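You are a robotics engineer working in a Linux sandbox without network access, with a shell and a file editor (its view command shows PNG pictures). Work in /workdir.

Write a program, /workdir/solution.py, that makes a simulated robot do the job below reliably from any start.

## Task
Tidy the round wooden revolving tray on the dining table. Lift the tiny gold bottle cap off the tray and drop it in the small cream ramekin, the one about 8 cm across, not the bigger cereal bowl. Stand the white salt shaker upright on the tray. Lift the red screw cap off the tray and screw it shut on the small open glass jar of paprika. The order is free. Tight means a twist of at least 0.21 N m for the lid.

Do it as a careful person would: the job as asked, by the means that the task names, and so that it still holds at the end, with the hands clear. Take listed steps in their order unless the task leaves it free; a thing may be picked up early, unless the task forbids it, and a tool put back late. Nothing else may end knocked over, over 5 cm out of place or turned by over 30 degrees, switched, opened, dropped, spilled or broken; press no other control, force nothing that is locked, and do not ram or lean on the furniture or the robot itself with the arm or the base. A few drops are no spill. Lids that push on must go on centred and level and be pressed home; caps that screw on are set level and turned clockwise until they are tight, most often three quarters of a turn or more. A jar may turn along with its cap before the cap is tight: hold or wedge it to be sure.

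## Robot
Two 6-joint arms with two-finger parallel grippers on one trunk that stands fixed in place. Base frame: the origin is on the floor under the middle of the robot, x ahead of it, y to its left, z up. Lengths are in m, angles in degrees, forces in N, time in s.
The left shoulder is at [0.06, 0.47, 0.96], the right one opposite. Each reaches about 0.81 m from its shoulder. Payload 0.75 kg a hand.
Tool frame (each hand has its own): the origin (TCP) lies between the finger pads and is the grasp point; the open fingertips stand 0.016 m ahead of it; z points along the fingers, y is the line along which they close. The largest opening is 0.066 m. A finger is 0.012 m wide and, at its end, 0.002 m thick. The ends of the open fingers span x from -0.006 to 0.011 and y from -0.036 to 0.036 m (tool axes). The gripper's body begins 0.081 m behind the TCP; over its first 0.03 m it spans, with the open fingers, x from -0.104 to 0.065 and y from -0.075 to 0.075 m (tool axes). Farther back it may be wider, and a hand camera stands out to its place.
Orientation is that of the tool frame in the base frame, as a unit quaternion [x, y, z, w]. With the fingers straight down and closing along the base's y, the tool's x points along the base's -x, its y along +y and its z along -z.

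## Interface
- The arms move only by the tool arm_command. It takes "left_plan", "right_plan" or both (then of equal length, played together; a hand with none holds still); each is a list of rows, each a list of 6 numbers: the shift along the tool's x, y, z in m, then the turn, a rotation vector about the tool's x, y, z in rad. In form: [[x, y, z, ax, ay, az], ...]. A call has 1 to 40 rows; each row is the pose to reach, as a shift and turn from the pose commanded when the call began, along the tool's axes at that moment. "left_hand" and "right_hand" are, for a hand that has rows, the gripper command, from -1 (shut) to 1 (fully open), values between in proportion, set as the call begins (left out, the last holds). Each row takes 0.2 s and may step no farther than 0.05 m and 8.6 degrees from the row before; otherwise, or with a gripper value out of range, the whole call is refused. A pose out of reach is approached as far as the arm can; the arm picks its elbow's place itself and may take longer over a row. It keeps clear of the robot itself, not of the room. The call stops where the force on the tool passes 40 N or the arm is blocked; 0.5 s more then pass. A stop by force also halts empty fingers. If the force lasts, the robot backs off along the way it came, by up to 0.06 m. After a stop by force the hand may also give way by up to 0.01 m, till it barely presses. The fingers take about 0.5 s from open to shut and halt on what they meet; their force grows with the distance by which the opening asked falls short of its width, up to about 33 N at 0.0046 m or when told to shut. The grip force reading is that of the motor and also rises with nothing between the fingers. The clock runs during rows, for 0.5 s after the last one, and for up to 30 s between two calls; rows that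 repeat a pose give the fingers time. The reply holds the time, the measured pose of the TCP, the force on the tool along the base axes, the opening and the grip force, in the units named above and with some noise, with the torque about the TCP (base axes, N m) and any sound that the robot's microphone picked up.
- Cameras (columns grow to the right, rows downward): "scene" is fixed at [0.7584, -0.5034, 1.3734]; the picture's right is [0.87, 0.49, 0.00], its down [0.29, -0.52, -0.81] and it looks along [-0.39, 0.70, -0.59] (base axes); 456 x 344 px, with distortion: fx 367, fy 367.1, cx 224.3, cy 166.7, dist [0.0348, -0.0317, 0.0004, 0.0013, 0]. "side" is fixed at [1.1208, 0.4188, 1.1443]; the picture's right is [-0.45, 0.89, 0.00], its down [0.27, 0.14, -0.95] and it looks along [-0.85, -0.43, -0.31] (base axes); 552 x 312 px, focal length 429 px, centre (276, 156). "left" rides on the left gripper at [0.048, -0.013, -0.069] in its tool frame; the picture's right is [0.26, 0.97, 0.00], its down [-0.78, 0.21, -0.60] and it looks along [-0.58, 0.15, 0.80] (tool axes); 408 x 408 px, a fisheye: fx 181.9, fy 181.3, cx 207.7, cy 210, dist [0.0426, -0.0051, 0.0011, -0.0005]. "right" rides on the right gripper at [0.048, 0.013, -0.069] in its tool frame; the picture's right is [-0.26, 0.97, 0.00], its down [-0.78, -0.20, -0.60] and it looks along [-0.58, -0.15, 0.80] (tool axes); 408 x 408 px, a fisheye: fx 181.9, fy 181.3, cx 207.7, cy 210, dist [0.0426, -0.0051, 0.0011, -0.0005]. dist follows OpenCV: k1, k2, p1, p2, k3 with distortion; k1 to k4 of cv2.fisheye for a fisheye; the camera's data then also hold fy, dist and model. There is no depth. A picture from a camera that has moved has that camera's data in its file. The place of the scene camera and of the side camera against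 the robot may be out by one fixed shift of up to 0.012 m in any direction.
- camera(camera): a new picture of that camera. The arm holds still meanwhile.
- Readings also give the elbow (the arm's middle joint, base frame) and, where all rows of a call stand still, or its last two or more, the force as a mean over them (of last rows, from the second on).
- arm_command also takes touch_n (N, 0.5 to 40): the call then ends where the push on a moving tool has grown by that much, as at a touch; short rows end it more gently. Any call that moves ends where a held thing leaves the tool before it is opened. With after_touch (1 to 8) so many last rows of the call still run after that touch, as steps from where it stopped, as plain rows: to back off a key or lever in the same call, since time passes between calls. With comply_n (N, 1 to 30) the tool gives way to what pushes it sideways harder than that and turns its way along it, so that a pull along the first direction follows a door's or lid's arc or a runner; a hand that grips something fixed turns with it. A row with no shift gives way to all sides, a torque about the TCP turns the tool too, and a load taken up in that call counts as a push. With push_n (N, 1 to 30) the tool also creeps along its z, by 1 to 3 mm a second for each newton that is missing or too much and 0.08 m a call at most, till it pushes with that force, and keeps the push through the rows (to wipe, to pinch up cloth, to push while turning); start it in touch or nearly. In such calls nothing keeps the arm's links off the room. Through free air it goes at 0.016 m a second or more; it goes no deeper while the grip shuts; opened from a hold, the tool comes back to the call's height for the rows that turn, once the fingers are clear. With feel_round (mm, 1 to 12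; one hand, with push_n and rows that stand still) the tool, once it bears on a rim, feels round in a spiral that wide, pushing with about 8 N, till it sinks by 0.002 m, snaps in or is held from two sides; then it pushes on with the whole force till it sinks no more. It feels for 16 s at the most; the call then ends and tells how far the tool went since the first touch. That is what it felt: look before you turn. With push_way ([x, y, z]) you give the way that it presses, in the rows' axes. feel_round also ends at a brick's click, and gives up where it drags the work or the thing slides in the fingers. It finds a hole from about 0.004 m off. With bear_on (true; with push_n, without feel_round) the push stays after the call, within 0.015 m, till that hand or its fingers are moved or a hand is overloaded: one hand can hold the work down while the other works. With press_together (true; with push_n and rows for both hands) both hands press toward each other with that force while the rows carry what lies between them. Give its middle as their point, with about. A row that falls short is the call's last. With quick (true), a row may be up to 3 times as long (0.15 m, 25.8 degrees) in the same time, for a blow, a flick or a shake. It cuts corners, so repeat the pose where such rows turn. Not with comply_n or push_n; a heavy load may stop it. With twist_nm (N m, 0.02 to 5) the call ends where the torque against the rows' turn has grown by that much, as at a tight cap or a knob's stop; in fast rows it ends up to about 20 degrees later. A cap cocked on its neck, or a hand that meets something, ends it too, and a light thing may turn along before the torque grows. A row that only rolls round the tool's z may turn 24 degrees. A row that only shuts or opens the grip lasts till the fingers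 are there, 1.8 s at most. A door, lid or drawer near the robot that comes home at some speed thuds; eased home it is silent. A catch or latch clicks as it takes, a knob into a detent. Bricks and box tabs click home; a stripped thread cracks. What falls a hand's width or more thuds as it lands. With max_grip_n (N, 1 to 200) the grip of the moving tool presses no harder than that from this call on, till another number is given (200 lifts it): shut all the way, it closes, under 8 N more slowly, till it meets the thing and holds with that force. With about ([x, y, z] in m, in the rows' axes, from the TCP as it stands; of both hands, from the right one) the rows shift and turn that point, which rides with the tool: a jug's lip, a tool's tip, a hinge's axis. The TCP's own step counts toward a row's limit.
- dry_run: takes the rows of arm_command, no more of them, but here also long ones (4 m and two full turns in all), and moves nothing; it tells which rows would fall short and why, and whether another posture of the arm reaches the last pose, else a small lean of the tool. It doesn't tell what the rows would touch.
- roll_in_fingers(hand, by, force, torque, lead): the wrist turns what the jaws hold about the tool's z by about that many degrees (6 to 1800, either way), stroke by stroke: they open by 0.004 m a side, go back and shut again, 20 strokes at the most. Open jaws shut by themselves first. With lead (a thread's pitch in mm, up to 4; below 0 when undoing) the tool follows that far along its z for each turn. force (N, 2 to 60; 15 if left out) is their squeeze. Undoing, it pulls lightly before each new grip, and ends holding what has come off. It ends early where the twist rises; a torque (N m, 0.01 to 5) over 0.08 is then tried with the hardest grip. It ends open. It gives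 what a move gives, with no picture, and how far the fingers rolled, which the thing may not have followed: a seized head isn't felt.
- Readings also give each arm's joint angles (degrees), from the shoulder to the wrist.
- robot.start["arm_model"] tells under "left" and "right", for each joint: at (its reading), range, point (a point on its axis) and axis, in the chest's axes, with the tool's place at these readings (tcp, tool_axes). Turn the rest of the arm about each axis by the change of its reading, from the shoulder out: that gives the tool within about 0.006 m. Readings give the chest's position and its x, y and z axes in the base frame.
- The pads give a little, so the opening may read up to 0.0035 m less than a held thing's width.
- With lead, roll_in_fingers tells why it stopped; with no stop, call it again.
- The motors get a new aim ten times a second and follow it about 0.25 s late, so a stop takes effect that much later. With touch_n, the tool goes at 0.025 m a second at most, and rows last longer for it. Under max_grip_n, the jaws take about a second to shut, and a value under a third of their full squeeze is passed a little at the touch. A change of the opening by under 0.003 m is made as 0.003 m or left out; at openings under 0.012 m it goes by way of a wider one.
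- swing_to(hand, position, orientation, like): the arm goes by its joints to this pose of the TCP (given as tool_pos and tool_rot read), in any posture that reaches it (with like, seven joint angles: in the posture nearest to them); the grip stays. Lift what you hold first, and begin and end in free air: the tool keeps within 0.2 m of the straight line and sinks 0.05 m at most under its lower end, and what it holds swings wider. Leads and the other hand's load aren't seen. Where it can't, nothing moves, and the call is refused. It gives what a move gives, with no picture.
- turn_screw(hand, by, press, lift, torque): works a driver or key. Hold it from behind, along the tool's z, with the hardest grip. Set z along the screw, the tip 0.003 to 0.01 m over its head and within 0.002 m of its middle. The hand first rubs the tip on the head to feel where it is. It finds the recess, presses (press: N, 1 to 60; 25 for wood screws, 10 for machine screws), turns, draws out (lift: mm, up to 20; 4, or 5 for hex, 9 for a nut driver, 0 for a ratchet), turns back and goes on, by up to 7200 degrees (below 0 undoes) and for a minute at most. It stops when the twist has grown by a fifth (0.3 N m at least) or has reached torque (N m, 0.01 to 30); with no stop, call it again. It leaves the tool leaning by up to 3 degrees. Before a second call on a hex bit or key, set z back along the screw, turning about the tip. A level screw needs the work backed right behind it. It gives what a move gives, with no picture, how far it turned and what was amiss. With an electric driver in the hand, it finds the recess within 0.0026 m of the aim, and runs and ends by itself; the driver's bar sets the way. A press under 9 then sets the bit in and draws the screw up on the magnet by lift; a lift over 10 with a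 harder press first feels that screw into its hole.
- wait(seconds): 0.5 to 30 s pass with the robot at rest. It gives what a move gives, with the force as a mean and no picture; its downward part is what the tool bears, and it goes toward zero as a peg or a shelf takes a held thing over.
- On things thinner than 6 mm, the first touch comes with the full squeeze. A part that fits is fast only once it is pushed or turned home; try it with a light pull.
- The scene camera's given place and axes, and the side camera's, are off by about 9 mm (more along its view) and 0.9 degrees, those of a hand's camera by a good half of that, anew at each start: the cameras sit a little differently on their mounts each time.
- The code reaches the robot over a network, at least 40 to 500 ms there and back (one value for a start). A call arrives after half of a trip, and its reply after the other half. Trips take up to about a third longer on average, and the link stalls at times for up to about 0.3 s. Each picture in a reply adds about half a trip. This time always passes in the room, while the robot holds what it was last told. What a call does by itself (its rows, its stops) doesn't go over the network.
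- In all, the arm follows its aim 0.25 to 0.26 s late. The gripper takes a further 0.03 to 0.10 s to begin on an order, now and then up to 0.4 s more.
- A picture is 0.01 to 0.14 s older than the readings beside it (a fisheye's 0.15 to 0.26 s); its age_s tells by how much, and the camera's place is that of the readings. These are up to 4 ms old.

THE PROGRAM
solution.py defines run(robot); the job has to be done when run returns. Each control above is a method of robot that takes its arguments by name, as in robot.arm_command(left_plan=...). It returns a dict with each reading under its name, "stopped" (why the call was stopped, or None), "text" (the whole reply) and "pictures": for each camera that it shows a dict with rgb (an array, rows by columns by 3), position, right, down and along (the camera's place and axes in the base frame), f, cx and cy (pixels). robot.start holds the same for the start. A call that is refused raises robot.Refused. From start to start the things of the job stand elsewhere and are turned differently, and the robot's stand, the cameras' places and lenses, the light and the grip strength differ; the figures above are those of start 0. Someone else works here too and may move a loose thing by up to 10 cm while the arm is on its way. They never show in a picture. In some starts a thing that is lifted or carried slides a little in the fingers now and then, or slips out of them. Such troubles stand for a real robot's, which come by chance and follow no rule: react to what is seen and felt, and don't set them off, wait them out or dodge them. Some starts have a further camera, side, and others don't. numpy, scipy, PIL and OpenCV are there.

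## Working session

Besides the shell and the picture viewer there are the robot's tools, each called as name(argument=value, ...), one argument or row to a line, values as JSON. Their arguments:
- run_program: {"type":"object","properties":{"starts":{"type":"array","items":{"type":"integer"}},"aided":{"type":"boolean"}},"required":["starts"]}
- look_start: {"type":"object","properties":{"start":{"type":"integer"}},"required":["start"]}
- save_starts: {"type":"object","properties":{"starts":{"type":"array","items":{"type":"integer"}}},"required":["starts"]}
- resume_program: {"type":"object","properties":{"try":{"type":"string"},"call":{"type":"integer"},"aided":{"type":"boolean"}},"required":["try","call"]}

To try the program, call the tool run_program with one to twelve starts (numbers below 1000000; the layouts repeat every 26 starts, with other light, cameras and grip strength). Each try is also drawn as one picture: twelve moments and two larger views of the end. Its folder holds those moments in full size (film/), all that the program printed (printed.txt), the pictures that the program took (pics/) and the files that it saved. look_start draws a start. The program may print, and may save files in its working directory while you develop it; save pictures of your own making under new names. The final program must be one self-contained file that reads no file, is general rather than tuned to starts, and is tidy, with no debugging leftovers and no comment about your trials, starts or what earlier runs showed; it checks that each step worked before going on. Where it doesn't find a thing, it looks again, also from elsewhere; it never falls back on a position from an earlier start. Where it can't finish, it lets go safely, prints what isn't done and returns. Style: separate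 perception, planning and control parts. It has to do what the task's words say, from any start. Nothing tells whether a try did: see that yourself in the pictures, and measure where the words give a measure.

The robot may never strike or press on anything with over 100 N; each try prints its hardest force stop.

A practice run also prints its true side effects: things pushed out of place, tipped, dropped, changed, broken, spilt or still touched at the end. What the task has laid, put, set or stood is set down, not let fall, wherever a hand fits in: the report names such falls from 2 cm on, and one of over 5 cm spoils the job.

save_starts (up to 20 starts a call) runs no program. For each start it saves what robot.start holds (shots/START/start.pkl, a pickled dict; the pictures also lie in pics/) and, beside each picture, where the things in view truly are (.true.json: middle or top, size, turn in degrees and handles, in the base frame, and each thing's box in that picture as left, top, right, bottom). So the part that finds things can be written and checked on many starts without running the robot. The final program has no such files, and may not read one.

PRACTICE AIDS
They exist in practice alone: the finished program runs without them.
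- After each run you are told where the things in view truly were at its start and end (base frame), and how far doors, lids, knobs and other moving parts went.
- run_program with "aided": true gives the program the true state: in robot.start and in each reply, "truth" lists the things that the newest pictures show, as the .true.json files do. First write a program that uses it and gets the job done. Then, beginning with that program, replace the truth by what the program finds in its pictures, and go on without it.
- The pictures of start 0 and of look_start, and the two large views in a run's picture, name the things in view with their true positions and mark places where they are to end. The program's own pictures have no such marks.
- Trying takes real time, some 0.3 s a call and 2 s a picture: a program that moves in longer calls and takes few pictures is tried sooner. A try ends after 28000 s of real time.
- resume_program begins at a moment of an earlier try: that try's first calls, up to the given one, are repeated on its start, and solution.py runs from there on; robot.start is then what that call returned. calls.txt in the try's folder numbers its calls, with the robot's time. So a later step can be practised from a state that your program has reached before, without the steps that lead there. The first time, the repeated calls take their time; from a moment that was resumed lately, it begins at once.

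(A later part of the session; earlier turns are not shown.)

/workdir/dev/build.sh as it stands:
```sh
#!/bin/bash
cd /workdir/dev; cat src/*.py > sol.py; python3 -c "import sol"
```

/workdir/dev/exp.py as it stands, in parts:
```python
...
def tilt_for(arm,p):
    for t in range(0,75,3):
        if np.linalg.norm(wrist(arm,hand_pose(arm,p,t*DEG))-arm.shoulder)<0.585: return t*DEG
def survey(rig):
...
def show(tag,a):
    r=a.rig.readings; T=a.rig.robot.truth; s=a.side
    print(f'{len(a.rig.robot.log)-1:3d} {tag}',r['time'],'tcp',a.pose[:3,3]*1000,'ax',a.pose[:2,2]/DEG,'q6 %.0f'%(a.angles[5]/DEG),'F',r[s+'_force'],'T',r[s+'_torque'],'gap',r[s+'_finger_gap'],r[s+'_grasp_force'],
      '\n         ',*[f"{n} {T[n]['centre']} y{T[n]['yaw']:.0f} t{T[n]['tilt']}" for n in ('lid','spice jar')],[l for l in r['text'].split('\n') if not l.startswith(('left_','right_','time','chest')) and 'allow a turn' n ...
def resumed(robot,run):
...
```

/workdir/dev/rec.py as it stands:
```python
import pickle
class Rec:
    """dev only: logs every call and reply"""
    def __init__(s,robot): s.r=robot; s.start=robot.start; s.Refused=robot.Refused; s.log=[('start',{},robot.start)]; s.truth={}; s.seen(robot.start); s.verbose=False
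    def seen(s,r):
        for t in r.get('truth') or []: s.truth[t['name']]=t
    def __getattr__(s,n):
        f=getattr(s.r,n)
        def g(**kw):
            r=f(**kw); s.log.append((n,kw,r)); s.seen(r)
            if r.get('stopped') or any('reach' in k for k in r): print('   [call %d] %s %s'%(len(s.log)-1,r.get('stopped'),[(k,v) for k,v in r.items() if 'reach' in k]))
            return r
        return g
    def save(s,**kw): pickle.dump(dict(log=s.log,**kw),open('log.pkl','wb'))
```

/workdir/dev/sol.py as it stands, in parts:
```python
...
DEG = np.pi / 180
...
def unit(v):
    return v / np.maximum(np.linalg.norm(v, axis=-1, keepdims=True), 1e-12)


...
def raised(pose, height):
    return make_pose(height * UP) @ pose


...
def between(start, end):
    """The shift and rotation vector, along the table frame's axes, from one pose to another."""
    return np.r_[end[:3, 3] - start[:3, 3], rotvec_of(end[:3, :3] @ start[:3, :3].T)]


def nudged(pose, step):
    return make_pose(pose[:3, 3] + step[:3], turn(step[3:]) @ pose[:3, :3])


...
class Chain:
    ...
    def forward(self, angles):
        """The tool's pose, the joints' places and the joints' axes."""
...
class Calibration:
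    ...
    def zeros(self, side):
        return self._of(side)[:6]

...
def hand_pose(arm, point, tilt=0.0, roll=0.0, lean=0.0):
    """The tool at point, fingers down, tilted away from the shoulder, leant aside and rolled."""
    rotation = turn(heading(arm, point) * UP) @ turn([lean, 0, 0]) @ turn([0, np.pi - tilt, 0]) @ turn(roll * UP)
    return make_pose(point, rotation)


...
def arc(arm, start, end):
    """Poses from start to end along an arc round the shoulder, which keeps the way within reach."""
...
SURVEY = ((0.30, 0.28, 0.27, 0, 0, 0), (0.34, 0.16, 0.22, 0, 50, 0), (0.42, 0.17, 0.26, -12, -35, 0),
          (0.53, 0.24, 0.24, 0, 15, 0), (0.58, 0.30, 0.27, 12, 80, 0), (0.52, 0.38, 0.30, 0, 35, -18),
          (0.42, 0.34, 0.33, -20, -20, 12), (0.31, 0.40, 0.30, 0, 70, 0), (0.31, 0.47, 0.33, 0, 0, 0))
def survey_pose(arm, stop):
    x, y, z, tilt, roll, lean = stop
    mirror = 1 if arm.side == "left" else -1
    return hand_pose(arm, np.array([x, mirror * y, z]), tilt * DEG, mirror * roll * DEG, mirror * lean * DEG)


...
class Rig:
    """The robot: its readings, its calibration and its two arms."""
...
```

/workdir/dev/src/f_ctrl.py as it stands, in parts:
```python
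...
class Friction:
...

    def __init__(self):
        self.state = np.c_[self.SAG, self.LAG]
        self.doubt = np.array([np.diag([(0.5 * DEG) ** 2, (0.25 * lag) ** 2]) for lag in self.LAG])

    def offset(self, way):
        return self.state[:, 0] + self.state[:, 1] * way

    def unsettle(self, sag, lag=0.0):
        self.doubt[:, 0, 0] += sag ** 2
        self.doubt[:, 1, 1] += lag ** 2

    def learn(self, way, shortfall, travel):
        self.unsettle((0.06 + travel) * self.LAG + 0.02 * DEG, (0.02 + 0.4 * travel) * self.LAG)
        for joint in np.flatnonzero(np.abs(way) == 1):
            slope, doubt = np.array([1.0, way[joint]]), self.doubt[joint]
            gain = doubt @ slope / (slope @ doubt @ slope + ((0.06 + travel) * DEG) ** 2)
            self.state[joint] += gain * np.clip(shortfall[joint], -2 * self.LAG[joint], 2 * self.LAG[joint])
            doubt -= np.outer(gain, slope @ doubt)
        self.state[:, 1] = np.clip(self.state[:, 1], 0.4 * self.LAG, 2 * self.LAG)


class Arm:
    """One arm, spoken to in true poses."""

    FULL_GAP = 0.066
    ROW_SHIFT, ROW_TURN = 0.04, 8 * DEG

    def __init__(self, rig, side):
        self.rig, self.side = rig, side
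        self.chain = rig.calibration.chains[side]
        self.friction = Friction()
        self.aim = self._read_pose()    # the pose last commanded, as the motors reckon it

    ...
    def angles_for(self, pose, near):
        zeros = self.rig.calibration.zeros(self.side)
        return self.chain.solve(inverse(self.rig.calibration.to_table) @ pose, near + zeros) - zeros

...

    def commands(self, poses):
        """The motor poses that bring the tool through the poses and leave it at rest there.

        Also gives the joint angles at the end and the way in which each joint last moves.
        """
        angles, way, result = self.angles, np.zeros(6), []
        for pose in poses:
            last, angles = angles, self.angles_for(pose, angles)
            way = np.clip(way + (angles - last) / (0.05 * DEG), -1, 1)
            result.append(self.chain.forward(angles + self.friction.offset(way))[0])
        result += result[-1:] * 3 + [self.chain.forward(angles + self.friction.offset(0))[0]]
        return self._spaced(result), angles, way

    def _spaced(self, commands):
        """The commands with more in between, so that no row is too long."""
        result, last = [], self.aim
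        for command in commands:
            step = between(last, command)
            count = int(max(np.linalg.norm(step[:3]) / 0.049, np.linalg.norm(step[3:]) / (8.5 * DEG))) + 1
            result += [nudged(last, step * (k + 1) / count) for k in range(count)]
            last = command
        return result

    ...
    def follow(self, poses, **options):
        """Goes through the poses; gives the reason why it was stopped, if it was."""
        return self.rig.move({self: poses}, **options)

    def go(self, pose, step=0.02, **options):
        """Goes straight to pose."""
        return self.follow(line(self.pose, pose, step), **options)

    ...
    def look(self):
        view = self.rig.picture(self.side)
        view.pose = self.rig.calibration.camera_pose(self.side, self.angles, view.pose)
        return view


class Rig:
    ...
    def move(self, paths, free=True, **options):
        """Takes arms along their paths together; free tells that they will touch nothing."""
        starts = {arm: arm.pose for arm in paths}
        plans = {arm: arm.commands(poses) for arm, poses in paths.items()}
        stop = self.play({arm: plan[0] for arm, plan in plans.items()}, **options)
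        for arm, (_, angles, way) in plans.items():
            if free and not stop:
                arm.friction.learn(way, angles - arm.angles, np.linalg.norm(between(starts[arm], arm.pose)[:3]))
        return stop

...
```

resume_program(
  try="runs/008_start8",
  call=59,
  aided=true,
)

```text
start 8: the program ran to its end; ended at 134 s after 40 calls; force stops 0; side effects: spice jar/cap is still touched; picture: runs/016_start8/film.png
truly, at the start (base frame, m): bottle cap middle [0.606, 0.175, 0.78], turned 36.0 degrees; ramekin middle [0.442, 0.327, 0.77], turned -34.0 degrees; salt shaker middle [0.635, -0.134, 0.791], turned -159.0 degrees; middle of the revolving tray top [0.54, 0.097, 0.777], turned 45.0 degrees; spice jar middle [0.256, 0.174, 0.8], turned 153.0 degrees; lid middle [0.455, 0.111, 0.786], turned 45.0 degrees; revolving tray top middle [0.54, 0.097, 0.772], turned to -0.0 degrees (shut 0.0, open 360.0); blue dish cloth middle [0.656, 0.403, 0.751], its own corners [[0.878, 0.412, 0.751], [0.655, 0.617, 0.752], [0.445, 0.396, 0.751], [0.669, 0.192, 0.751]], 100% lying open
truly, at the end (base frame, m): bottle cap middle [0.606, 0.175, 0.78], turned 36.0 degrees; ramekin middle [0.442, 0.327, 0.77], turned -34.0 degrees; salt shaker middle [0.635, -0.134, 0.791], turned -159.0 degrees; middle of the revolving tray top [0.54, 0.097, 0.777], turned 45.0 degrees; spice jar middle [0.256, 0.174, 0.8], turned 153.0 degrees; lid middle [0.497, 0.097, 0.851], turned 46.0 degrees; revolving tray top middle [0.54, 0.097, 0.772], turned to 0.1 degrees (shut 0.0, open 360.0); blue dish cloth middle [0.656, 0.403, 0.751], its own corners [[0.878, 0.412, 0.751], [0.655, 0.617, 0.752], [0.445, 0.396, 0.751], [0.669, 0.192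, 0.751]], 100% lying open; sugar tin lid middle [0.921, 0.068, 0.831], turned 45.0 degrees; sugar tin middle [0.921, 0.068, 0.787], turned 45.0 degrees
truly, parts that move: revolving tray top turns from 0 (shut) to 360 (open) degrees: -0 at the start, -0 to 0.1 on the way, 0.1 at the end
21  0.08] err [-0.05  0.32 -2.97] [ 0.13  0.03 -0.05]   sag [ 0.01 -1.95 -0.47  0.03 -0.07 -0.13] lag [0.11 1.13 0.32 0.14 0.19 0.18]
t 106.4 want [ 2.05 -0.32  2.97] err [ 1.24 -1.14  3.71] [-0.33 -0.5   0.06]   sag [-0.   -1.8  -0.38  0.06 -0.01 -0.2 ] lag [0.11 1.23 0.27 0.14 0.21 0.18]
t 108.2 want [-1.24  1.14 -3.71] err [1.37 0.01 5.39] [-0.1  -0.24  0.03]   sag [-0.   -1.73 -0.08  0.09 -0.16 -0.19] lag [0.11 1.25 0.37 0.14 0.18 0.18]
t 109.9 want [-1.37  1.99 -5.39] err [-0.73 -0.42 -4.49] [0.15 0.16 0.06]   sag [-0.03 -1.94 -0.16  0.1  -0.05 -0.25] lag [0.12 1.33 0.35 0.14 0.15 0.19]
t 111.7 want [0.73 0.42 4.49] err [ 0.    0.14 -1.32] [-0.06 -0.05  0.07]   sag [-0.02 -1.89 -0.34  0.1   0.09 -0.27] lag [0.12 1.32 0.42 0.14 0.18 0.19]
t 113.5 want [-2.   -0.14 -0.68] err [-0.22  1.12  0.84] [-0.02 -0.01  0.01]   sag [ 0.   -1.65 -0.58  0.1   0.17 -0.24] lag [0.13 1.3  0.36 0.14 0.16 0.2 ]
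t 115.2 want [ 0.22 -1.12 -0.84] err [ 0.58 -0.75  1.09] [-0.04 -0.03 -0.08]   sag [-0.   -1.78 -0.3   0.1   0.03 -0.21] lag [0.12 1.25 0.28 0.14 0.13 0.21]
t 116.8 want [-0.58 -0.25 -1.09] err [-0.97  0.84 -1.4 ] [ 0.17  0.26 -0.12]   sag [ 0.   -1.78 -0.42  0.1   0.02 -0.16] lag [0.13 1.25 0.25 0.14 0.13 0.21]
t 118.4 want [-0.03 -0.84  1.4 ] err [ 0.21  0.56 -1.46] [-0.07 -0.04  0.16]   sag [ 0.03 -1.71 -0.64  0.1   0.15 -0.2 ] lag [0.13 1.23 0.22 0.14 0.11 0.21]
t 120.2 want [-0.21 -0.56 -2.54] err [ 0.56 -1.07  5.4 ] [-0.26 -0.27 -0.05]   sag [ 0.01 -1.52 -0.64  0.1   0.03 -0.19] lag [0.13 1.29 0.22 0.14 0.12 0.21]
t 121.8 want [-0.56  1.07 -9.4 ] err [ 1.19 -1.52  4.79] [-0.26 -0.26 -0.05]   sag [ 0.01 -1.52 -0.26  0.1  -0.1  -0.19] lag [0.13 1.3  0.25 0.14 0.13 0.21]
t 123.8 want [-1.19  1.52 25.21] err [ 0.14  0.65 -2.52] [0.09 0.13 0.03]   sag [ 0.01 -1.61 -0.33  0.1  -0.05 -0.19] lag [0.13 1.32 0.26 0.14 0.14 0.21]
t 125.4 want [-0.14 -0.65 -7.48] err [-0.3   0.03  0.27] [-0.04  0.1  -0.  ]   sag [ 0.02 -1.59 -0.33  0.1  -0.08 -0.19] lag [0.13 1.33 0.26 0.14 0.15 0.21]
t 127.0 want [ 0.3  -0.03 -4.27] err [-0.03 -0.16 -1.28] [ 0.05  0.19 -0.  ]   sag [ 0.02 -1.79 -0.19  0.03 -0.16 -0.19] lag [0.13 1.3  0.28 0.15 0.15 0.21]
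t 128.7 want [ 0.03  0.16 -2.72] err [ 0.12 -0.4  -0.39] [-0.07  0.06 -0.01]   sag [ 0.02 -1.87 -0.1  -0.01 -0.18 -0.19] lag [0.13 1.33 0.28 0.15 0.15 0.21]
t 130.3 want [-0.12  0.4  -3.61] err [-1.12  0.89 -1.68] [0.14 0.31 0.01]   sag [ 0.02 -1.87 -0.27 -0.05 -0.17 -0.19] lag [0.13 1.33 0.28 0.15 0.15 0.21]
creep [ 0.47 -0.47  1.2 ]
```

```bash
cd /workdir; cat $(ls -d runs/* | tail -1)/printed.txt | cut -c1-220 | head -28
```

```text
  0 start 60.5 tcp [256.94 177.35 124.93] ax [-0.03  0.03] q6 0 F [-2.5, 3.4, 3.5] T [-0.2, -0.26, 0.0] gap 0.0379 33.0 
          lid [0.257, 0.174, 0.867] y31 t0 spice jar [0.256, 0.174, 0.8] y153 t0 ['taken']
t 62.5 want [ 0.  0. 30.] err [-0.13 -1.06  1.16] [-0.27 -0.22  0.17]   sag [ 0.   -1.07 -0.18  0.    0.04  0.  ] lag [0.12 1.01 0.35 0.15 0.18 0.18]
t 64.1 want [ 0.13  1.06 -1.16] err [-0.35  0.15  1.15] [-0.01 -0.1   0.09]   sag [-0.08 -0.96 -0.18  0.   -0.04 -0.21] lag [0.12 1.11 0.35 0.15 0.18 0.18]
t 65.8 want [  0.35  -0.15 -11.15] err [ 0.1   0.74 -1.83] [ 0.37  0.16 -0.08]   sag [-0.06 -1.15 -0.17  0.09 -0.09 -0.17] lag [0.12 1.07 0.36 0.15 0.2  0.18]
t 67.4 want [-0.1  -0.74  1.83] err [ 0.15 -0.43  0.37] [-0.23  0.07  0.22]   sag [-0.06 -1.12 -0.17 -0.05 -0.05 -0.18] lag [0.12 1.05 0.36 0.15 0.19 0.18]
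t 69.0 want [ 1.85  0.43 -0.37] err [-0.13  1.2   0.28] [0.14 0.01 0.2 ]   sag [-0.03 -1.04 -0.23 -0.01 -0.1  -0.25] lag [0.12 1.08 0.39 0.13 0.17 0.2 ]
t 70.8 want [ 0.13 -1.2  -0.28] err [-0.09 -0.03  0.48] [ 0.06 -0.03 -0.2 ]   sag [-0.05 -1.02 -0.2   0.01 -0.15 -0.21] lag [0.11 1.08 0.38 0.14 0.19 0.19]
t 72.4 want [ 0.09  2.03 -0.48] err [ 0.54 -1.11 -0.12] [-0.05 -0.03 -0.05]   sag [-0.06 -1.13 -0.1   0.01 -0.15 -0.2 ] lag [0.11 1.12 0.44 0.14 0.18 0.19]
t 74.0 want [-0.54  1.11  0.12] err [-0.4   0.71  0.41] [-0.09  0.05  0.09]   sag [-0.06 -1.   -0.18  0.01 -0.15 -0.2 ] lag [0.11 1.1  0.41 0.14 0.18 0.19]
t 75.7 want [-1.6  -0.71 -2.41] err [-0.39  0.41 -1.73] [ 0.14  0.13 -0.08]   sag [-0.06 -1.12 -0.23 -0.   -0.09 -0.16] lag [0.11 1.06 0.41 0.14 0.18 0.2 ]
t 77.3 want [ 0.39 -0.41  1.73] err [ 0.87 -1.    1.74] [-0.29 -0.29  0.04]   sag [-0.06 -1.   -0.17 -0.   -0.06 -0.2 ] lag [0.11 1.03 0.38 0.14 0.19 0.2 ]
t 78.9 want [-0.87  0.   -1.74] err [-0.71 -1.16 -0.79] [ 0.06  0.16 -0.07]   sag [-0.12 -1.16 -0.09 -0.05 -0.08 -0.2 ] lag [0.1  0.99 0.37 0.13 0.19 0.2 ]
t 80.5 want [-0.29  1.16  0.79] err [-0.53  0.14  0.03] [-0.2   0.01  0.25]   sag [-0.12 -1.06 -0.19 -0.11  0.   -0.27] lag [0.1  0.96 0.34 0.15 0.17 0.19]
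t 82.2 want [ 0.53 -0.14 -4.03] err [-0.06  1.37  0.32] [ 0.2  -0.02  0.04]   sag [-0.12 -0.98 -0.24 -0.05 -0.06 -0.3 ] lag [0.1  0.98 0.33 0.14 0.18 0.2 ]
t 83.8 want [ 0.06 -1.37 -4.32] err [ 0.25 -0.    0.42] [ 0.03 -0.07 -0.29]   sag [-0.12 -0.96 -0.22 -0.02 -0.09 -0.22] lag [0.1  0.99 0.33 0.15 0.18 0.18]
t 85.7 want [-0.25  0.   29.58] err [-0.22  0.76 -1.33] [-0.01  0.11  0.11]   sag [-0.12 -0.97 -0.31 -0.05 -0.02 -0.21] lag [0.1  0.99 0.36 0.14 0.19 0.18]
t 87.3 want [ 0.22 -0.76 -8.67] err [ 0.4   0.75 -0.02] [ 0.13 -0.11 -0.  ]   sag [-0.11 -0.95 -0.34  0.02 -0.03 -0.21] lag [0.11 1.   0.35 0.13 0.19 0.18]
t 88.9 want [-0.4  -0.75 -3.98] err [ 0.58 -0.14  0.01] [-0.07 -0.13 -0.15]   sag [-0.11 -0.94 -0.34  0.06  0.02 -0.15] lag [0.11 1.   0.35 0.14 0.19 0.17]
t 90.6 want [-0.58  0.14 -4.01] err [-0.03 -0.25  0.02] [0.08 0.18 0.07]   sag [-0.11 -1.03 -0.26  0.01 -0.06 -0.14] lag [0.11 0.99 0.36 0.13 0.19 0.18]
t 92.2 want [ 0.03  0.25 -4.02] err [ 0.58 -0.31  0.68] [-0.18  0.11 -0.05]   sag [-0.11 -1.01 -0.2  -0.07 -0.08 -0.14] lag [0.11 0.99 0.36 0.15 0.2  0.18]
creep [ 0.09 -0.01  0.16]
t 99.9 want [243.39 -78.03 -23.77] err [ 1.02  1.89 -5.37] [0.22 0.41 0.22]   sag [-0.09 -1.32 -0.18 -0.08 -0.08 -0.13] lag [0.1  0.95 0.36 0.15 0.2  0.18]
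t 101.5 want [-1.02 -1.89  5.37] err [-0.06  2.31 -8.12] [0.58 0.38 0.06]   sag [-0.02 -1.72 -0.54  0.04 -0.08 -0.13] lag [0.11 1.1  0.31 0.14 0.2  0.18]
t 103.1 want [ 0.06 -2.31 -1.88] err [ 1.31 -0.21 -0.08] [-0.13 -0.12  0.05]   sag [ 0.01 -1.84 -0.36  0.03 -0.07 -0.13] lag [0.11 1.12 0.33 0.14 0.19 0.18]
t 104.8 want [-1.31  0.21  0.08] err [-0.05  0.32 -2.97] [ 0.13  0.03 -0.05]   sag [ 0.01 -1.95 -0.47  0.03 -0.07 -0.13] lag [0.11 1.13 0.32 0.14 0.19 0.18]
t 106.4 want [ 2.05 -0.32  2.97] err [ 1.24 -1.14  3.71] [-0.33 -0.5   0.06]   sag [-0.   -1.8  -0.38  0.06 -0.01 -0.2 ] lag [0.11 1.23 0.27 0.14 0.21 0.18]
t 108.2 want [-1.24  1.14 -3.71] err [1.37 0.01 5.39] [-0.1  -0.24  0.03]   sag [-0.   -1.73 -0.08  0.09 -0.16 -0.19] lag [0.11 1.25 0.37 0.14 0.18 0.18]
```

```bash
cd /workdir/dev; python3 - <<'EOF'
s=open('src/f_ctrl.py').read()
old=s[s.index("    def commands(self, poses):"):s.index("    def _spaced")]
new='''    def commands(self, poses):
        """The motor poses that bring the tool through the poses, and the joint angles at the end."""
        friction, path = self.friction, [self.angles]
        for pose in poses:
            path.append(self.angles_for(pose, path[-1]))
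        before = friction.way
        angles = [path[0] + friction.offset((before + friction.head(path[1] - path[0])) / 2)]
        angles += [end + friction.offset(friction.head(end - start)) for start, end in zip(path, path[1:])]
        return self._spaced([self.chain.forward(row)[0] for row in angles + angles[-1:]]), path[-1]

'''
s=s.replace(old,new)
old=s[s.index("    def __init__(self):\n        self.state"):s.index("class Arm:")]
new='''    def __init__(self):
        self.state = np.c_[self.SAG, self.LAG]
        self.doubt = np.array([np.diag([(0.5 * DEG) ** 2, (0.25 * lag) ** 2]) for lag in self.LAG])
        self.way = np.zeros(6)

    def head(self, step):
        """Notes a step of the joints; gives the way in which each now bears, from -1 to 1."""
        self.way = np.clip(self.way + step / (0.08 * DEG), -1, 1)
        return self.way

    def offset(self, way):
        return self.state[:, 0] + self.state[:, 1] * way

    def unsettle(self, sag, lag=0.0):
        self.doubt[:, 0, 0] += sag ** 2
        self.doubt[:, 1, 1] += lag ** 2

    def learn(self, shortfall, travel):
        self.unsettle((0.04 + travel) * self.LAG + 0.02 * DEG, (0.02 + 0.4 * travel) * self.LAG)
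        for joint in np.flatnonzero(np.abs(self.way) == 1):
            slope, doubt = np.array([1.0, self.way[joint]]), self.doubt[joint]
            gain = doubt @ slope / (slope @ doubt @ slope + ((0.08 + travel) * DEG) ** 2)
            self.state[joint] += gain * np.clip(shortfall[joint], -2 * self.LAG[joint], 2 * self.LAG[joint])
            doubt -= np.outer(gain, slope @ doubt)
        self.state[:, 1] = np.clip(self.state[:, 1], 0.4 * self.LAG, 2 * self.LAG)


'''
s=s.replace(old,new)
s=s.replace("for arm, (_, angles, way) in plans.items():","for arm, (_, angles) in plans.items():").replace("arm.friction.learn(way, angles","arm.friction.learn(angles")
open('src/f_ctrl.py','w').write(s)
EOF
./build.sh; cat > ../solution.py <<'EOF'
import sys; sys.path.insert(0,'/workdir/dev')
from exp import *
def run(robot):
    robot,rig,D=resumed(robot,'008_start8'); a=rig.arms['left']; show('start',a)
    def move(P):
        st=between(a.pose,P); q=a.angles; a.go(P); e=between(P,a.pose)
        print('t %.1f'%rig.readings['time'],'want',st[:3]*1000,'err',e[:3]*1000,'e',(a.angles_for(P,q)-a.angles)[:5]/DEG,'way',a.friction.way[:5],'sag',a.friction.state[:3,0]/DEG,'lag',a.friction.state[:3,1]/DEG)
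    seq=([0,0,0],[0,0,-8],[0,0,-14],[0,0,-18],[0,0,-22],[1,1,0],[1,1,-8],[1,1,-14],[1,1,-18],[1,1,-22],[-1,1,-12],[-1,1,-16],[-1,1,-20],[-1,1,-24],[-1,1,-26],[-1,1,-28])
    for P in (raised(a.pose,0.03),hand_pose(a,np.array([0.5,0.1,0.12]))):
        for d in seq: move(nudged(P,np.r_[np.array(d)/1000,0,0,0]))
        for k in range(2): p=a.pose; rig.readings.update(robot.wait(seconds=1.5)); print('creep',between(p,a.pose)[:3]*1000)
EOF
```

```text
(no output)
```

resume_program(
  try="runs/008_start8",
  call=59,
  aided=true,
)

```text
start 8: the program ran to its end; ended at 112 s after 36 calls; force stops 0; side effects: spice jar/cap is still touched; picture: runs/017_start8/film.png
truly, at the start (base frame, m): bottle cap middle [0.606, 0.175, 0.78], turned 36.0 degrees; ramekin middle [0.442, 0.327, 0.77], turned -34.0 degrees; salt shaker middle [0.635, -0.134, 0.791], turned -159.0 degrees; middle of the revolving tray top [0.54, 0.097, 0.777], turned 45.0 degrees; spice jar middle [0.256, 0.174, 0.8], turned 153.0 degrees; lid middle [0.455, 0.111, 0.786], turned 45.0 degrees; revolving tray top middle [0.54, 0.097, 0.772], turned to -0.0 degrees (shut 0.0, open 360.0); blue dish cloth middle [0.656, 0.403, 0.751], its own corners [[0.878, 0.412, 0.751], [0.655, 0.617, 0.752], [0.445, 0.396, 0.751], [0.669, 0.192, 0.751]], 100% lying open
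truly, at the end (base frame, m): bottle cap middle [0.606, 0.175, 0.78], turned 36.0 degrees; ramekin middle [0.442, 0.327, 0.77], turned -34.0 degrees; salt shaker middle [0.635, -0.134, 0.791], turned -159.0 degrees; middle of the revolving tray top [0.54, 0.097, 0.777], turned 45.0 degrees; spice jar middle [0.256, 0.174, 0.8], turned 153.0 degrees; lid middle [0.499, 0.096, 0.836], turned 46.0 degrees; revolving tray top middle [0.54, 0.097, 0.772], turned to 0.1 degrees (shut 0.0, open 360.0); blue dish cloth middle [0.656, 0.403, 0.751], its own corners [[0.878, 0.412, 0.751], [0.655, 0.617, 0.752], [0.445, 0.396, 0.751], [0.669, 0.192, 0.751]], 100% lying open; sugar tin lid middle [0.921, 0.068, 0.831], turned 45.0 degrees; sugar tin middle [0.921, 0.068, 0.787], turned 45.0 degrees
truly, parts that move: revolving tray top turns from 0 (shut) to 360 (open) degrees: -0 at the start, -0 to 0.1 on the way, 0.1 at the end
rr [-0.24  1.24 -3.11] e [ 0.05 -0.39  0.16  0.1  -0.27] way [ 1.  1.  1.  1. -1.] sag [-0.1  -1.45 -0.14] lag [0.13 0.99 0.35]
t 91.3 want [ 0.24 -1.24 -2.89] err [ 0.07  0.65 -0.89] e [ 0.02 -0.16  0.15  0.1  -0.19] way [ 1. -1.  1.  1. -1.] sag [-0.09 -1.54 -0.08] lag [0.13 1.06 0.36]
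t 92.5 want [-0.07 -0.65 -3.11] err [-0.25  0.59 -1.54] e [ 0.    0.03 -0.36  0.08  0.25] way [ 1.   -0.72  1.    1.   -1.  ] sag [-0.09 -1.54 -0.21] lag [0.13 1.06 0.35]
t 93.8 want [ 0.25 -0.59 -2.46] err [-1.14  0.09 -2.38] e [-0.02 -0.22 -0.03 -0.13 -0.1 ] way [ 1.  1.  1.  1. -1.] sag [-0.09 -1.65 -0.22] lag [0.13 1.01 0.35]
t 95.2 want [ 2.14  0.91 24.38] err [ 1.2   2.47 -5.05] e [ 0.24 -0.37 -0.25  0.07  0.28] way [-1. -1. -1. -1.  1.] sag [-0.03 -1.83 -0.32] lag [0.11 1.09 0.4 ]
t 96.4 want [-1.2  -2.47 -2.95] err [ 1.26  0.37 -0.1 ] e [ 0.08 -0.09  0.16  0.09  0.07] way [ 1.   -1.    1.    0.85 -1.  ] sag [-0.01 -1.87 -0.27] lag [0.11 1.1  0.42]
t 97.7 want [-1.26 -0.37 -5.9 ] err [-0.64 -0.28 -0.55] e [ 0.05  0.09 -0.28 -0.32  0.19] way [ 1.  1.  1.  1. -1.] sag [-0.   -1.83 -0.35] lag [0.12 1.12 0.4 ]
t 98.9 want [ 0.64  0.28 -3.45] err [ 0.29 -0.3   2.22] e [-0.03  0.11  0.22  0.06 -0.2 ] way [ 1.  1.  1. -1. -1.] sag [-0.01 -1.78 -0.28] lag [0.11 1.13 0.41]
t 100.2 want [-0.29  0.3  -6.22] err [ 0.22 -0.45  2.09] e [-0.05 -0.08  0.56  0.07 -0.49] way [ 0.36  1.    1.    0.53 -1.  ] sag [-0.01 -1.82 -0.1 ] lag [0.11 1.13 0.43]
t 101.4 want [-2.22  0.45  7.91] err [-1.49  0.88 -5.39] e [-0.06 -0.63  0.17  0.08 -0.35] way [ 1. -1.  1.  1.  1.] sag [-0.02 -2.12 -0.05] lag [0.11 1.27 0.44]
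t 102.6 want [ 1.49 -0.88  1.39] err [-0.98  0.35  0.1 ] e [-0.04  0.13 -0.23  0.   -0.08] way [-0.4 -1.   1.   1.  -1. ] sag [-0.02 -2.06 -0.13] lag [0.11 1.26 0.43]
t 103.9 want [ 0.98 -0.35 -4.1 ] err [ 0.42 -0.96  3.25] e [-0.04  0.34 -0.02 -0.03  0.11] way [-1.  1.  1.  1. -1.] sag [-0.04 -1.9  -0.13] lag [0.12 1.32 0.43]
t 105.1 want [-0.42  0.96 -7.25] err [ 1.01 -0.45  0.7 ] e [ 0.03  0.02  0.09 -0.01  0.18] way [-1.    1.    1.    0.28 -1.  ] sag [-0.03 -1.89 -0.11] lag [0.12 1.33 0.43]
t 106.3 want [-1.01  0.45 -2.7 ] err [-0.34  0.62 -0.18] e [ 0.03  0.11 -0.25 -0.02  0.06] way [-0.2   1.    1.    0.15 -1.  ] sag [-0.03 -1.84 -0.19] lag [0.12 1.34 0.43]
t 107.5 want [ 0.34 -0.62 -1.82] err [0.38 0.08 0.42] e [ 0.03  0.02  0.05  0.02 -0.  ] way [ 0.61  1.   -0.9  -0.33 -1.  ] sag [-0.03 -1.83 -0.19] lag [0.12 1.34 0.43]
creep [ 0.31 -0.31 -0.02]
creep [ 0.4 -0.3  0. ]
```

```bash
cd /workdir; cat $(ls -d runs/* | tail -1)/printed.txt | cut -c1-220 | head -28
```

```text
  0 start 60.5 tcp [256.94 177.35 124.93] ax [-0.03  0.03] q6 0 F [-2.5, 3.4, 3.5] T [-0.2, -0.26, 0.0] gap 0.0379 33.0 
          lid [0.257, 0.174, 0.867] y31 t0 spice jar [0.256, 0.174, 0.8] y153 t0 ['taken']
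t 62.0 want [ 0.  0. 30.] err [-0.02 -0.75  1.18] e [-0.01  0.08  0.16 -0.12 -0.12] way [ 0. -1. -1. -0.  1.] sag [ 0.   -1.14 -0.05] lag [0.12 1.03 0.35]
t 63.4 want [ 0.02  0.75 -9.18] err [-0.06 -0.05  0.04] e [ 0.01  0.27 -0.36 -0.05  0.55] way [-0.35  1.    1.   -1.   -1.  ] sag [ 0.   -1.01 -0.25] lag [0.12 1.16 0.24]
t 64.6 want [ 0.06  0.05 -6.04] err [ 0.19 -0.67 -0.52] e [-0.02 -0.18  0.13 -0.04  0.01] way [-0.04  1.    1.   -1.   -1.  ] sag [ 0.   -1.09 -0.2 ] lag [0.12 1.12 0.26]
t 65.8 want [-0.19  0.67 -3.48] err [ 0.77 -0.84  0.3 ] e [ 0.03 -0.13  0.26 -0.   -0.09] way [-0.5  1.   1.  -1.  -1. ] sag [ 0.   -1.15 -0.12] lag [0.12 1.1  0.29]
t 67.1 want [-0.77  0.84 -4.3 ] err [-0.04  0.44 -0.11] e [ 0.04  0.01 -0.04 -0.02 -0.04] way [ 0.22  1.    1.   -1.   -1.  ] sag [ 0.   -1.14 -0.13] lag [0.12 1.1  0.28]
t 68.5 want [ 1.04  0.56 22.11] err [0.1  1.13 0.54] e [ 0.01  0.14 -0.08  0.21 -0.16] way [-1. -1. -1. -1.  1.] sag [ 0.01 -1.07 -0.16] lag [0.12 1.06 0.3 ]
t 69.7 want [-0.1  -1.13 -8.54] err [ 0.31  0.3  -0.72] e [ 0.08 -0.2   0.11 -0.03 -0.15] way [-0.68  1.    1.    1.   -1.  ] sag [ 0.01 -1.17 -0.12] lag [0.12 1.02 0.31]
t 71.0 want [-0.31 -0.3  -5.28] err [-0.18 -1.24  0.93] e [-0.17 -0.01  0.23  0.06 -0.14] way [ 1.    1.    1.    0.37 -1.  ] sag [-0.09 -1.17 -0.05] lag [0.11 1.02 0.33]
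t 72.2 want [ 0.18  1.24 -4.93] err [-0.75 -0.61  0.71] e [-0.18  0.12 -0.    0.04 -0.02] way [-1.  1.  1.  1. -1.] sag [-0.16 -1.12 -0.05] lag [0.12 1.03 0.33]
t 73.5 want [ 0.75  0.61 -4.71] err [-0.16  0.33  0.07] e [-0.02  0.09 -0.11  0.06  0.07] way [-1.  1.  1.  1. -1.] sag [-0.16 -1.07 -0.08] lag [0.12 1.04 0.32]
t 74.7 want [-1.84 -0.33  9.93] err [ 0.45  0.26 -0.55] e [ 0.18 -0.04 -0.07 -0.21  0.15] way [ 1. -1. -1.  1.  1.] sag [-0.11 -1.09 -0.11] lag [0.14 1.05 0.34]
t 75.9 want [-0.45 -0.26 -3.45] err [ 0.02  0.49 -0.77] e [-0.08 -0.1  -0.04  0.26 -0.01] way [ 1.  1.  1. -1. -1.] sag [-0.13 -1.14 -0.12] lag [0.13 1.03 0.33]
t 77.2 want [-0.02 -0.49 -3.23] err [-0.22 -0.43  0.29] e [-0.06  0.13 -0.12 -0.02  0.23] way [-0.93  1.    1.    1.   -1.  ] sag [-0.13 -1.08 -0.16] lag [0.13 1.04 0.33]
t 78.4 want [ 0.22  0.43 -4.29] err [ 0.26 -0.26  0.05] e [ 0.02 -0.03  0.05 -0.03  0.02] way [-1.    1.    1.    0.39 -1.  ] sag [-0.12 -1.09 -0.14] lag [0.13 1.04 0.33]
t 79.7 want [-0.26  0.26 -2.05] err [0.05 0.18 0.28] e [ 0.04  0.12 -0.11 -0.03  0.12] way [-0.4   1.    1.   -0.28 -1.  ] sag [-0.12 -1.03 -0.18] lag [0.13 1.05 0.33]
t 80.9 want [-0.05 -0.18 -2.28] err [ 0.19  0.14 -0.57] e [ 0.05 -0.08 -0.02 -0.02  0.08] way [ 0.59  1.    1.   -1.   -1.  ] sag [-0.12 -1.07 -0.18] lag [0.13 1.05 0.32]
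creep [-0.22  0.41 -0.57]
creep [-0.45  0.29 -0.54]
t 88.8 want [244.54 -79.2   -5.26] err [-0.32  2.08 -3.72] e [ 0.11 -0.17 -0.39  0.09  0.07] way [-1.    1.   -1.   -0.96  1.  ] sag [-0.12 -1.15 -0.24] lag [0.13 1.03 0.34]
t 90.1 want [ 0.32 -2.08 -4.28] err [-0.24  1.24 -3.11] e [ 0.05 -0.39  0.16  0.1  -0.27] way [ 1.  1.  1.  1. -1.] sag [-0.1  -1.45 -0.14] lag [0.13 0.99 0.35]
t 91.3 want [ 0.24 -1.24 -2.89] err [ 0.07  0.65 -0.89] e [ 0.02 -0.16  0.15  0.1  -0.19] way [ 1. -1.  1.  1. -1.] sag [-0.09 -1.54 -0.08] lag [0.13 1.06 0.36]
t 92.5 want [-0.07 -0.65 -3.11] err [-0.25  0.59 -1.54] e [ 0.    0.03 -0.36  0.08  0.25] way [ 1.   -0.72  1.    1.   -1.  ] sag [-0.09 -1.54 -0.21] lag [0.13 1.06 0.35]
t 93.8 want [ 0.25 -0.59 -2.46] err [-1.14  0.09 -2.38] e [-0.02 -0.22 -0.03 -0.13 -0.1 ] way [ 1.  1.  1.  1. -1.] sag [-0.09 -1.65 -0.22] lag [0.13 1.01 0.35]
t 95.2 want [ 2.14  0.91 24.38] err [ 1.2   2.47 -5.05] e [ 0.24 -0.37 -0.25  0.07  0.28] way [-1. -1. -1. -1.  1.] sag [-0.03 -1.83 -0.32] lag [0.11 1.09 0.4 ]
t 96.4 want [-1.2  -2.47 -2.95] err [ 1.26  0.37 -0.1 ] e [ 0.08 -0.09  0.16  0.09  0.07] way [ 1.   -1.    1.    0.85 -1.  ] sag [-0.01 -1.87 -0.27] lag [0.11 1.1  0.42]
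t 97.7 want [-1.26 -0.37 -5.9 ] err [-0.64 -0.28 -0.55] e [ 0.05  0.09 -0.28 -0.32  0.19] way [ 1.  1.  1.  1. -1.] sag [-0.   -1.83 -0.35] lag [0.12 1.12 0.4 ]
```

```bash
cd /workdir; cat > solution.py <<'EOF'
import sys,time,copy; sys.path.insert(0,'/workdir/dev')
from exp import *
def run(robot):
    robot=Rec(robot); rig=Rig(robot); shots=[]; views=[]
    try:
        shots=survey(rig); T=robot.truth; T0=copy.deepcopy(T); cur=None
        for name,hs in (('spice jar',((0.19,0),(0.14,0.045))),('ramekin',((0.13,0),)),('lid',((0.13,0),(0.075,0))),('bottle cap',((0.13,0),(0.07,0))),('salt shaker',((0.19,0),(0.125,0)))):
            c=np.array(T[name]['centre']); a=min(rig.arms.values(),key=lambda a:np.linalg.norm((a.shoulder-c)[:2]))
            if cur is not None and cur is not a: cur.follow(arc(cur,cur.pose,survey_pose(cur,SURVEY[-1])))
            cur=a; c=np.array(T[name]['centre']); u=np.r_[unit((c-a.shoulder)[:2]),0]
            pose=lambda h,o: hand_pose(a,np.r_[c[:2],h]+o*u,tilt_for(a,np.r_[c[:2],h]+o*u))
            a.follow(arc(a,a.pose,pose(0.19,0)))
            for h,o in hs:
                if h!=0.19: a.go(pose(h,o))
                v=a.look(); views.append((name,a.side,a.pose,v,copy.deepcopy(T)))
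            a.go(pose(0.19,0))
        print('friction',[(a.friction.state.T/DEG) for a in rig.arms.values()])
    finally:
        robot.save(shots=[(s,q,v.__dict__) for s,q,v in shots],values=rig.calibration.values,truth0=T0,views=[(n,s,p,v.__dict__,t) for n,s,p,v,t in views])
EOF
```

```text
(no output)
```

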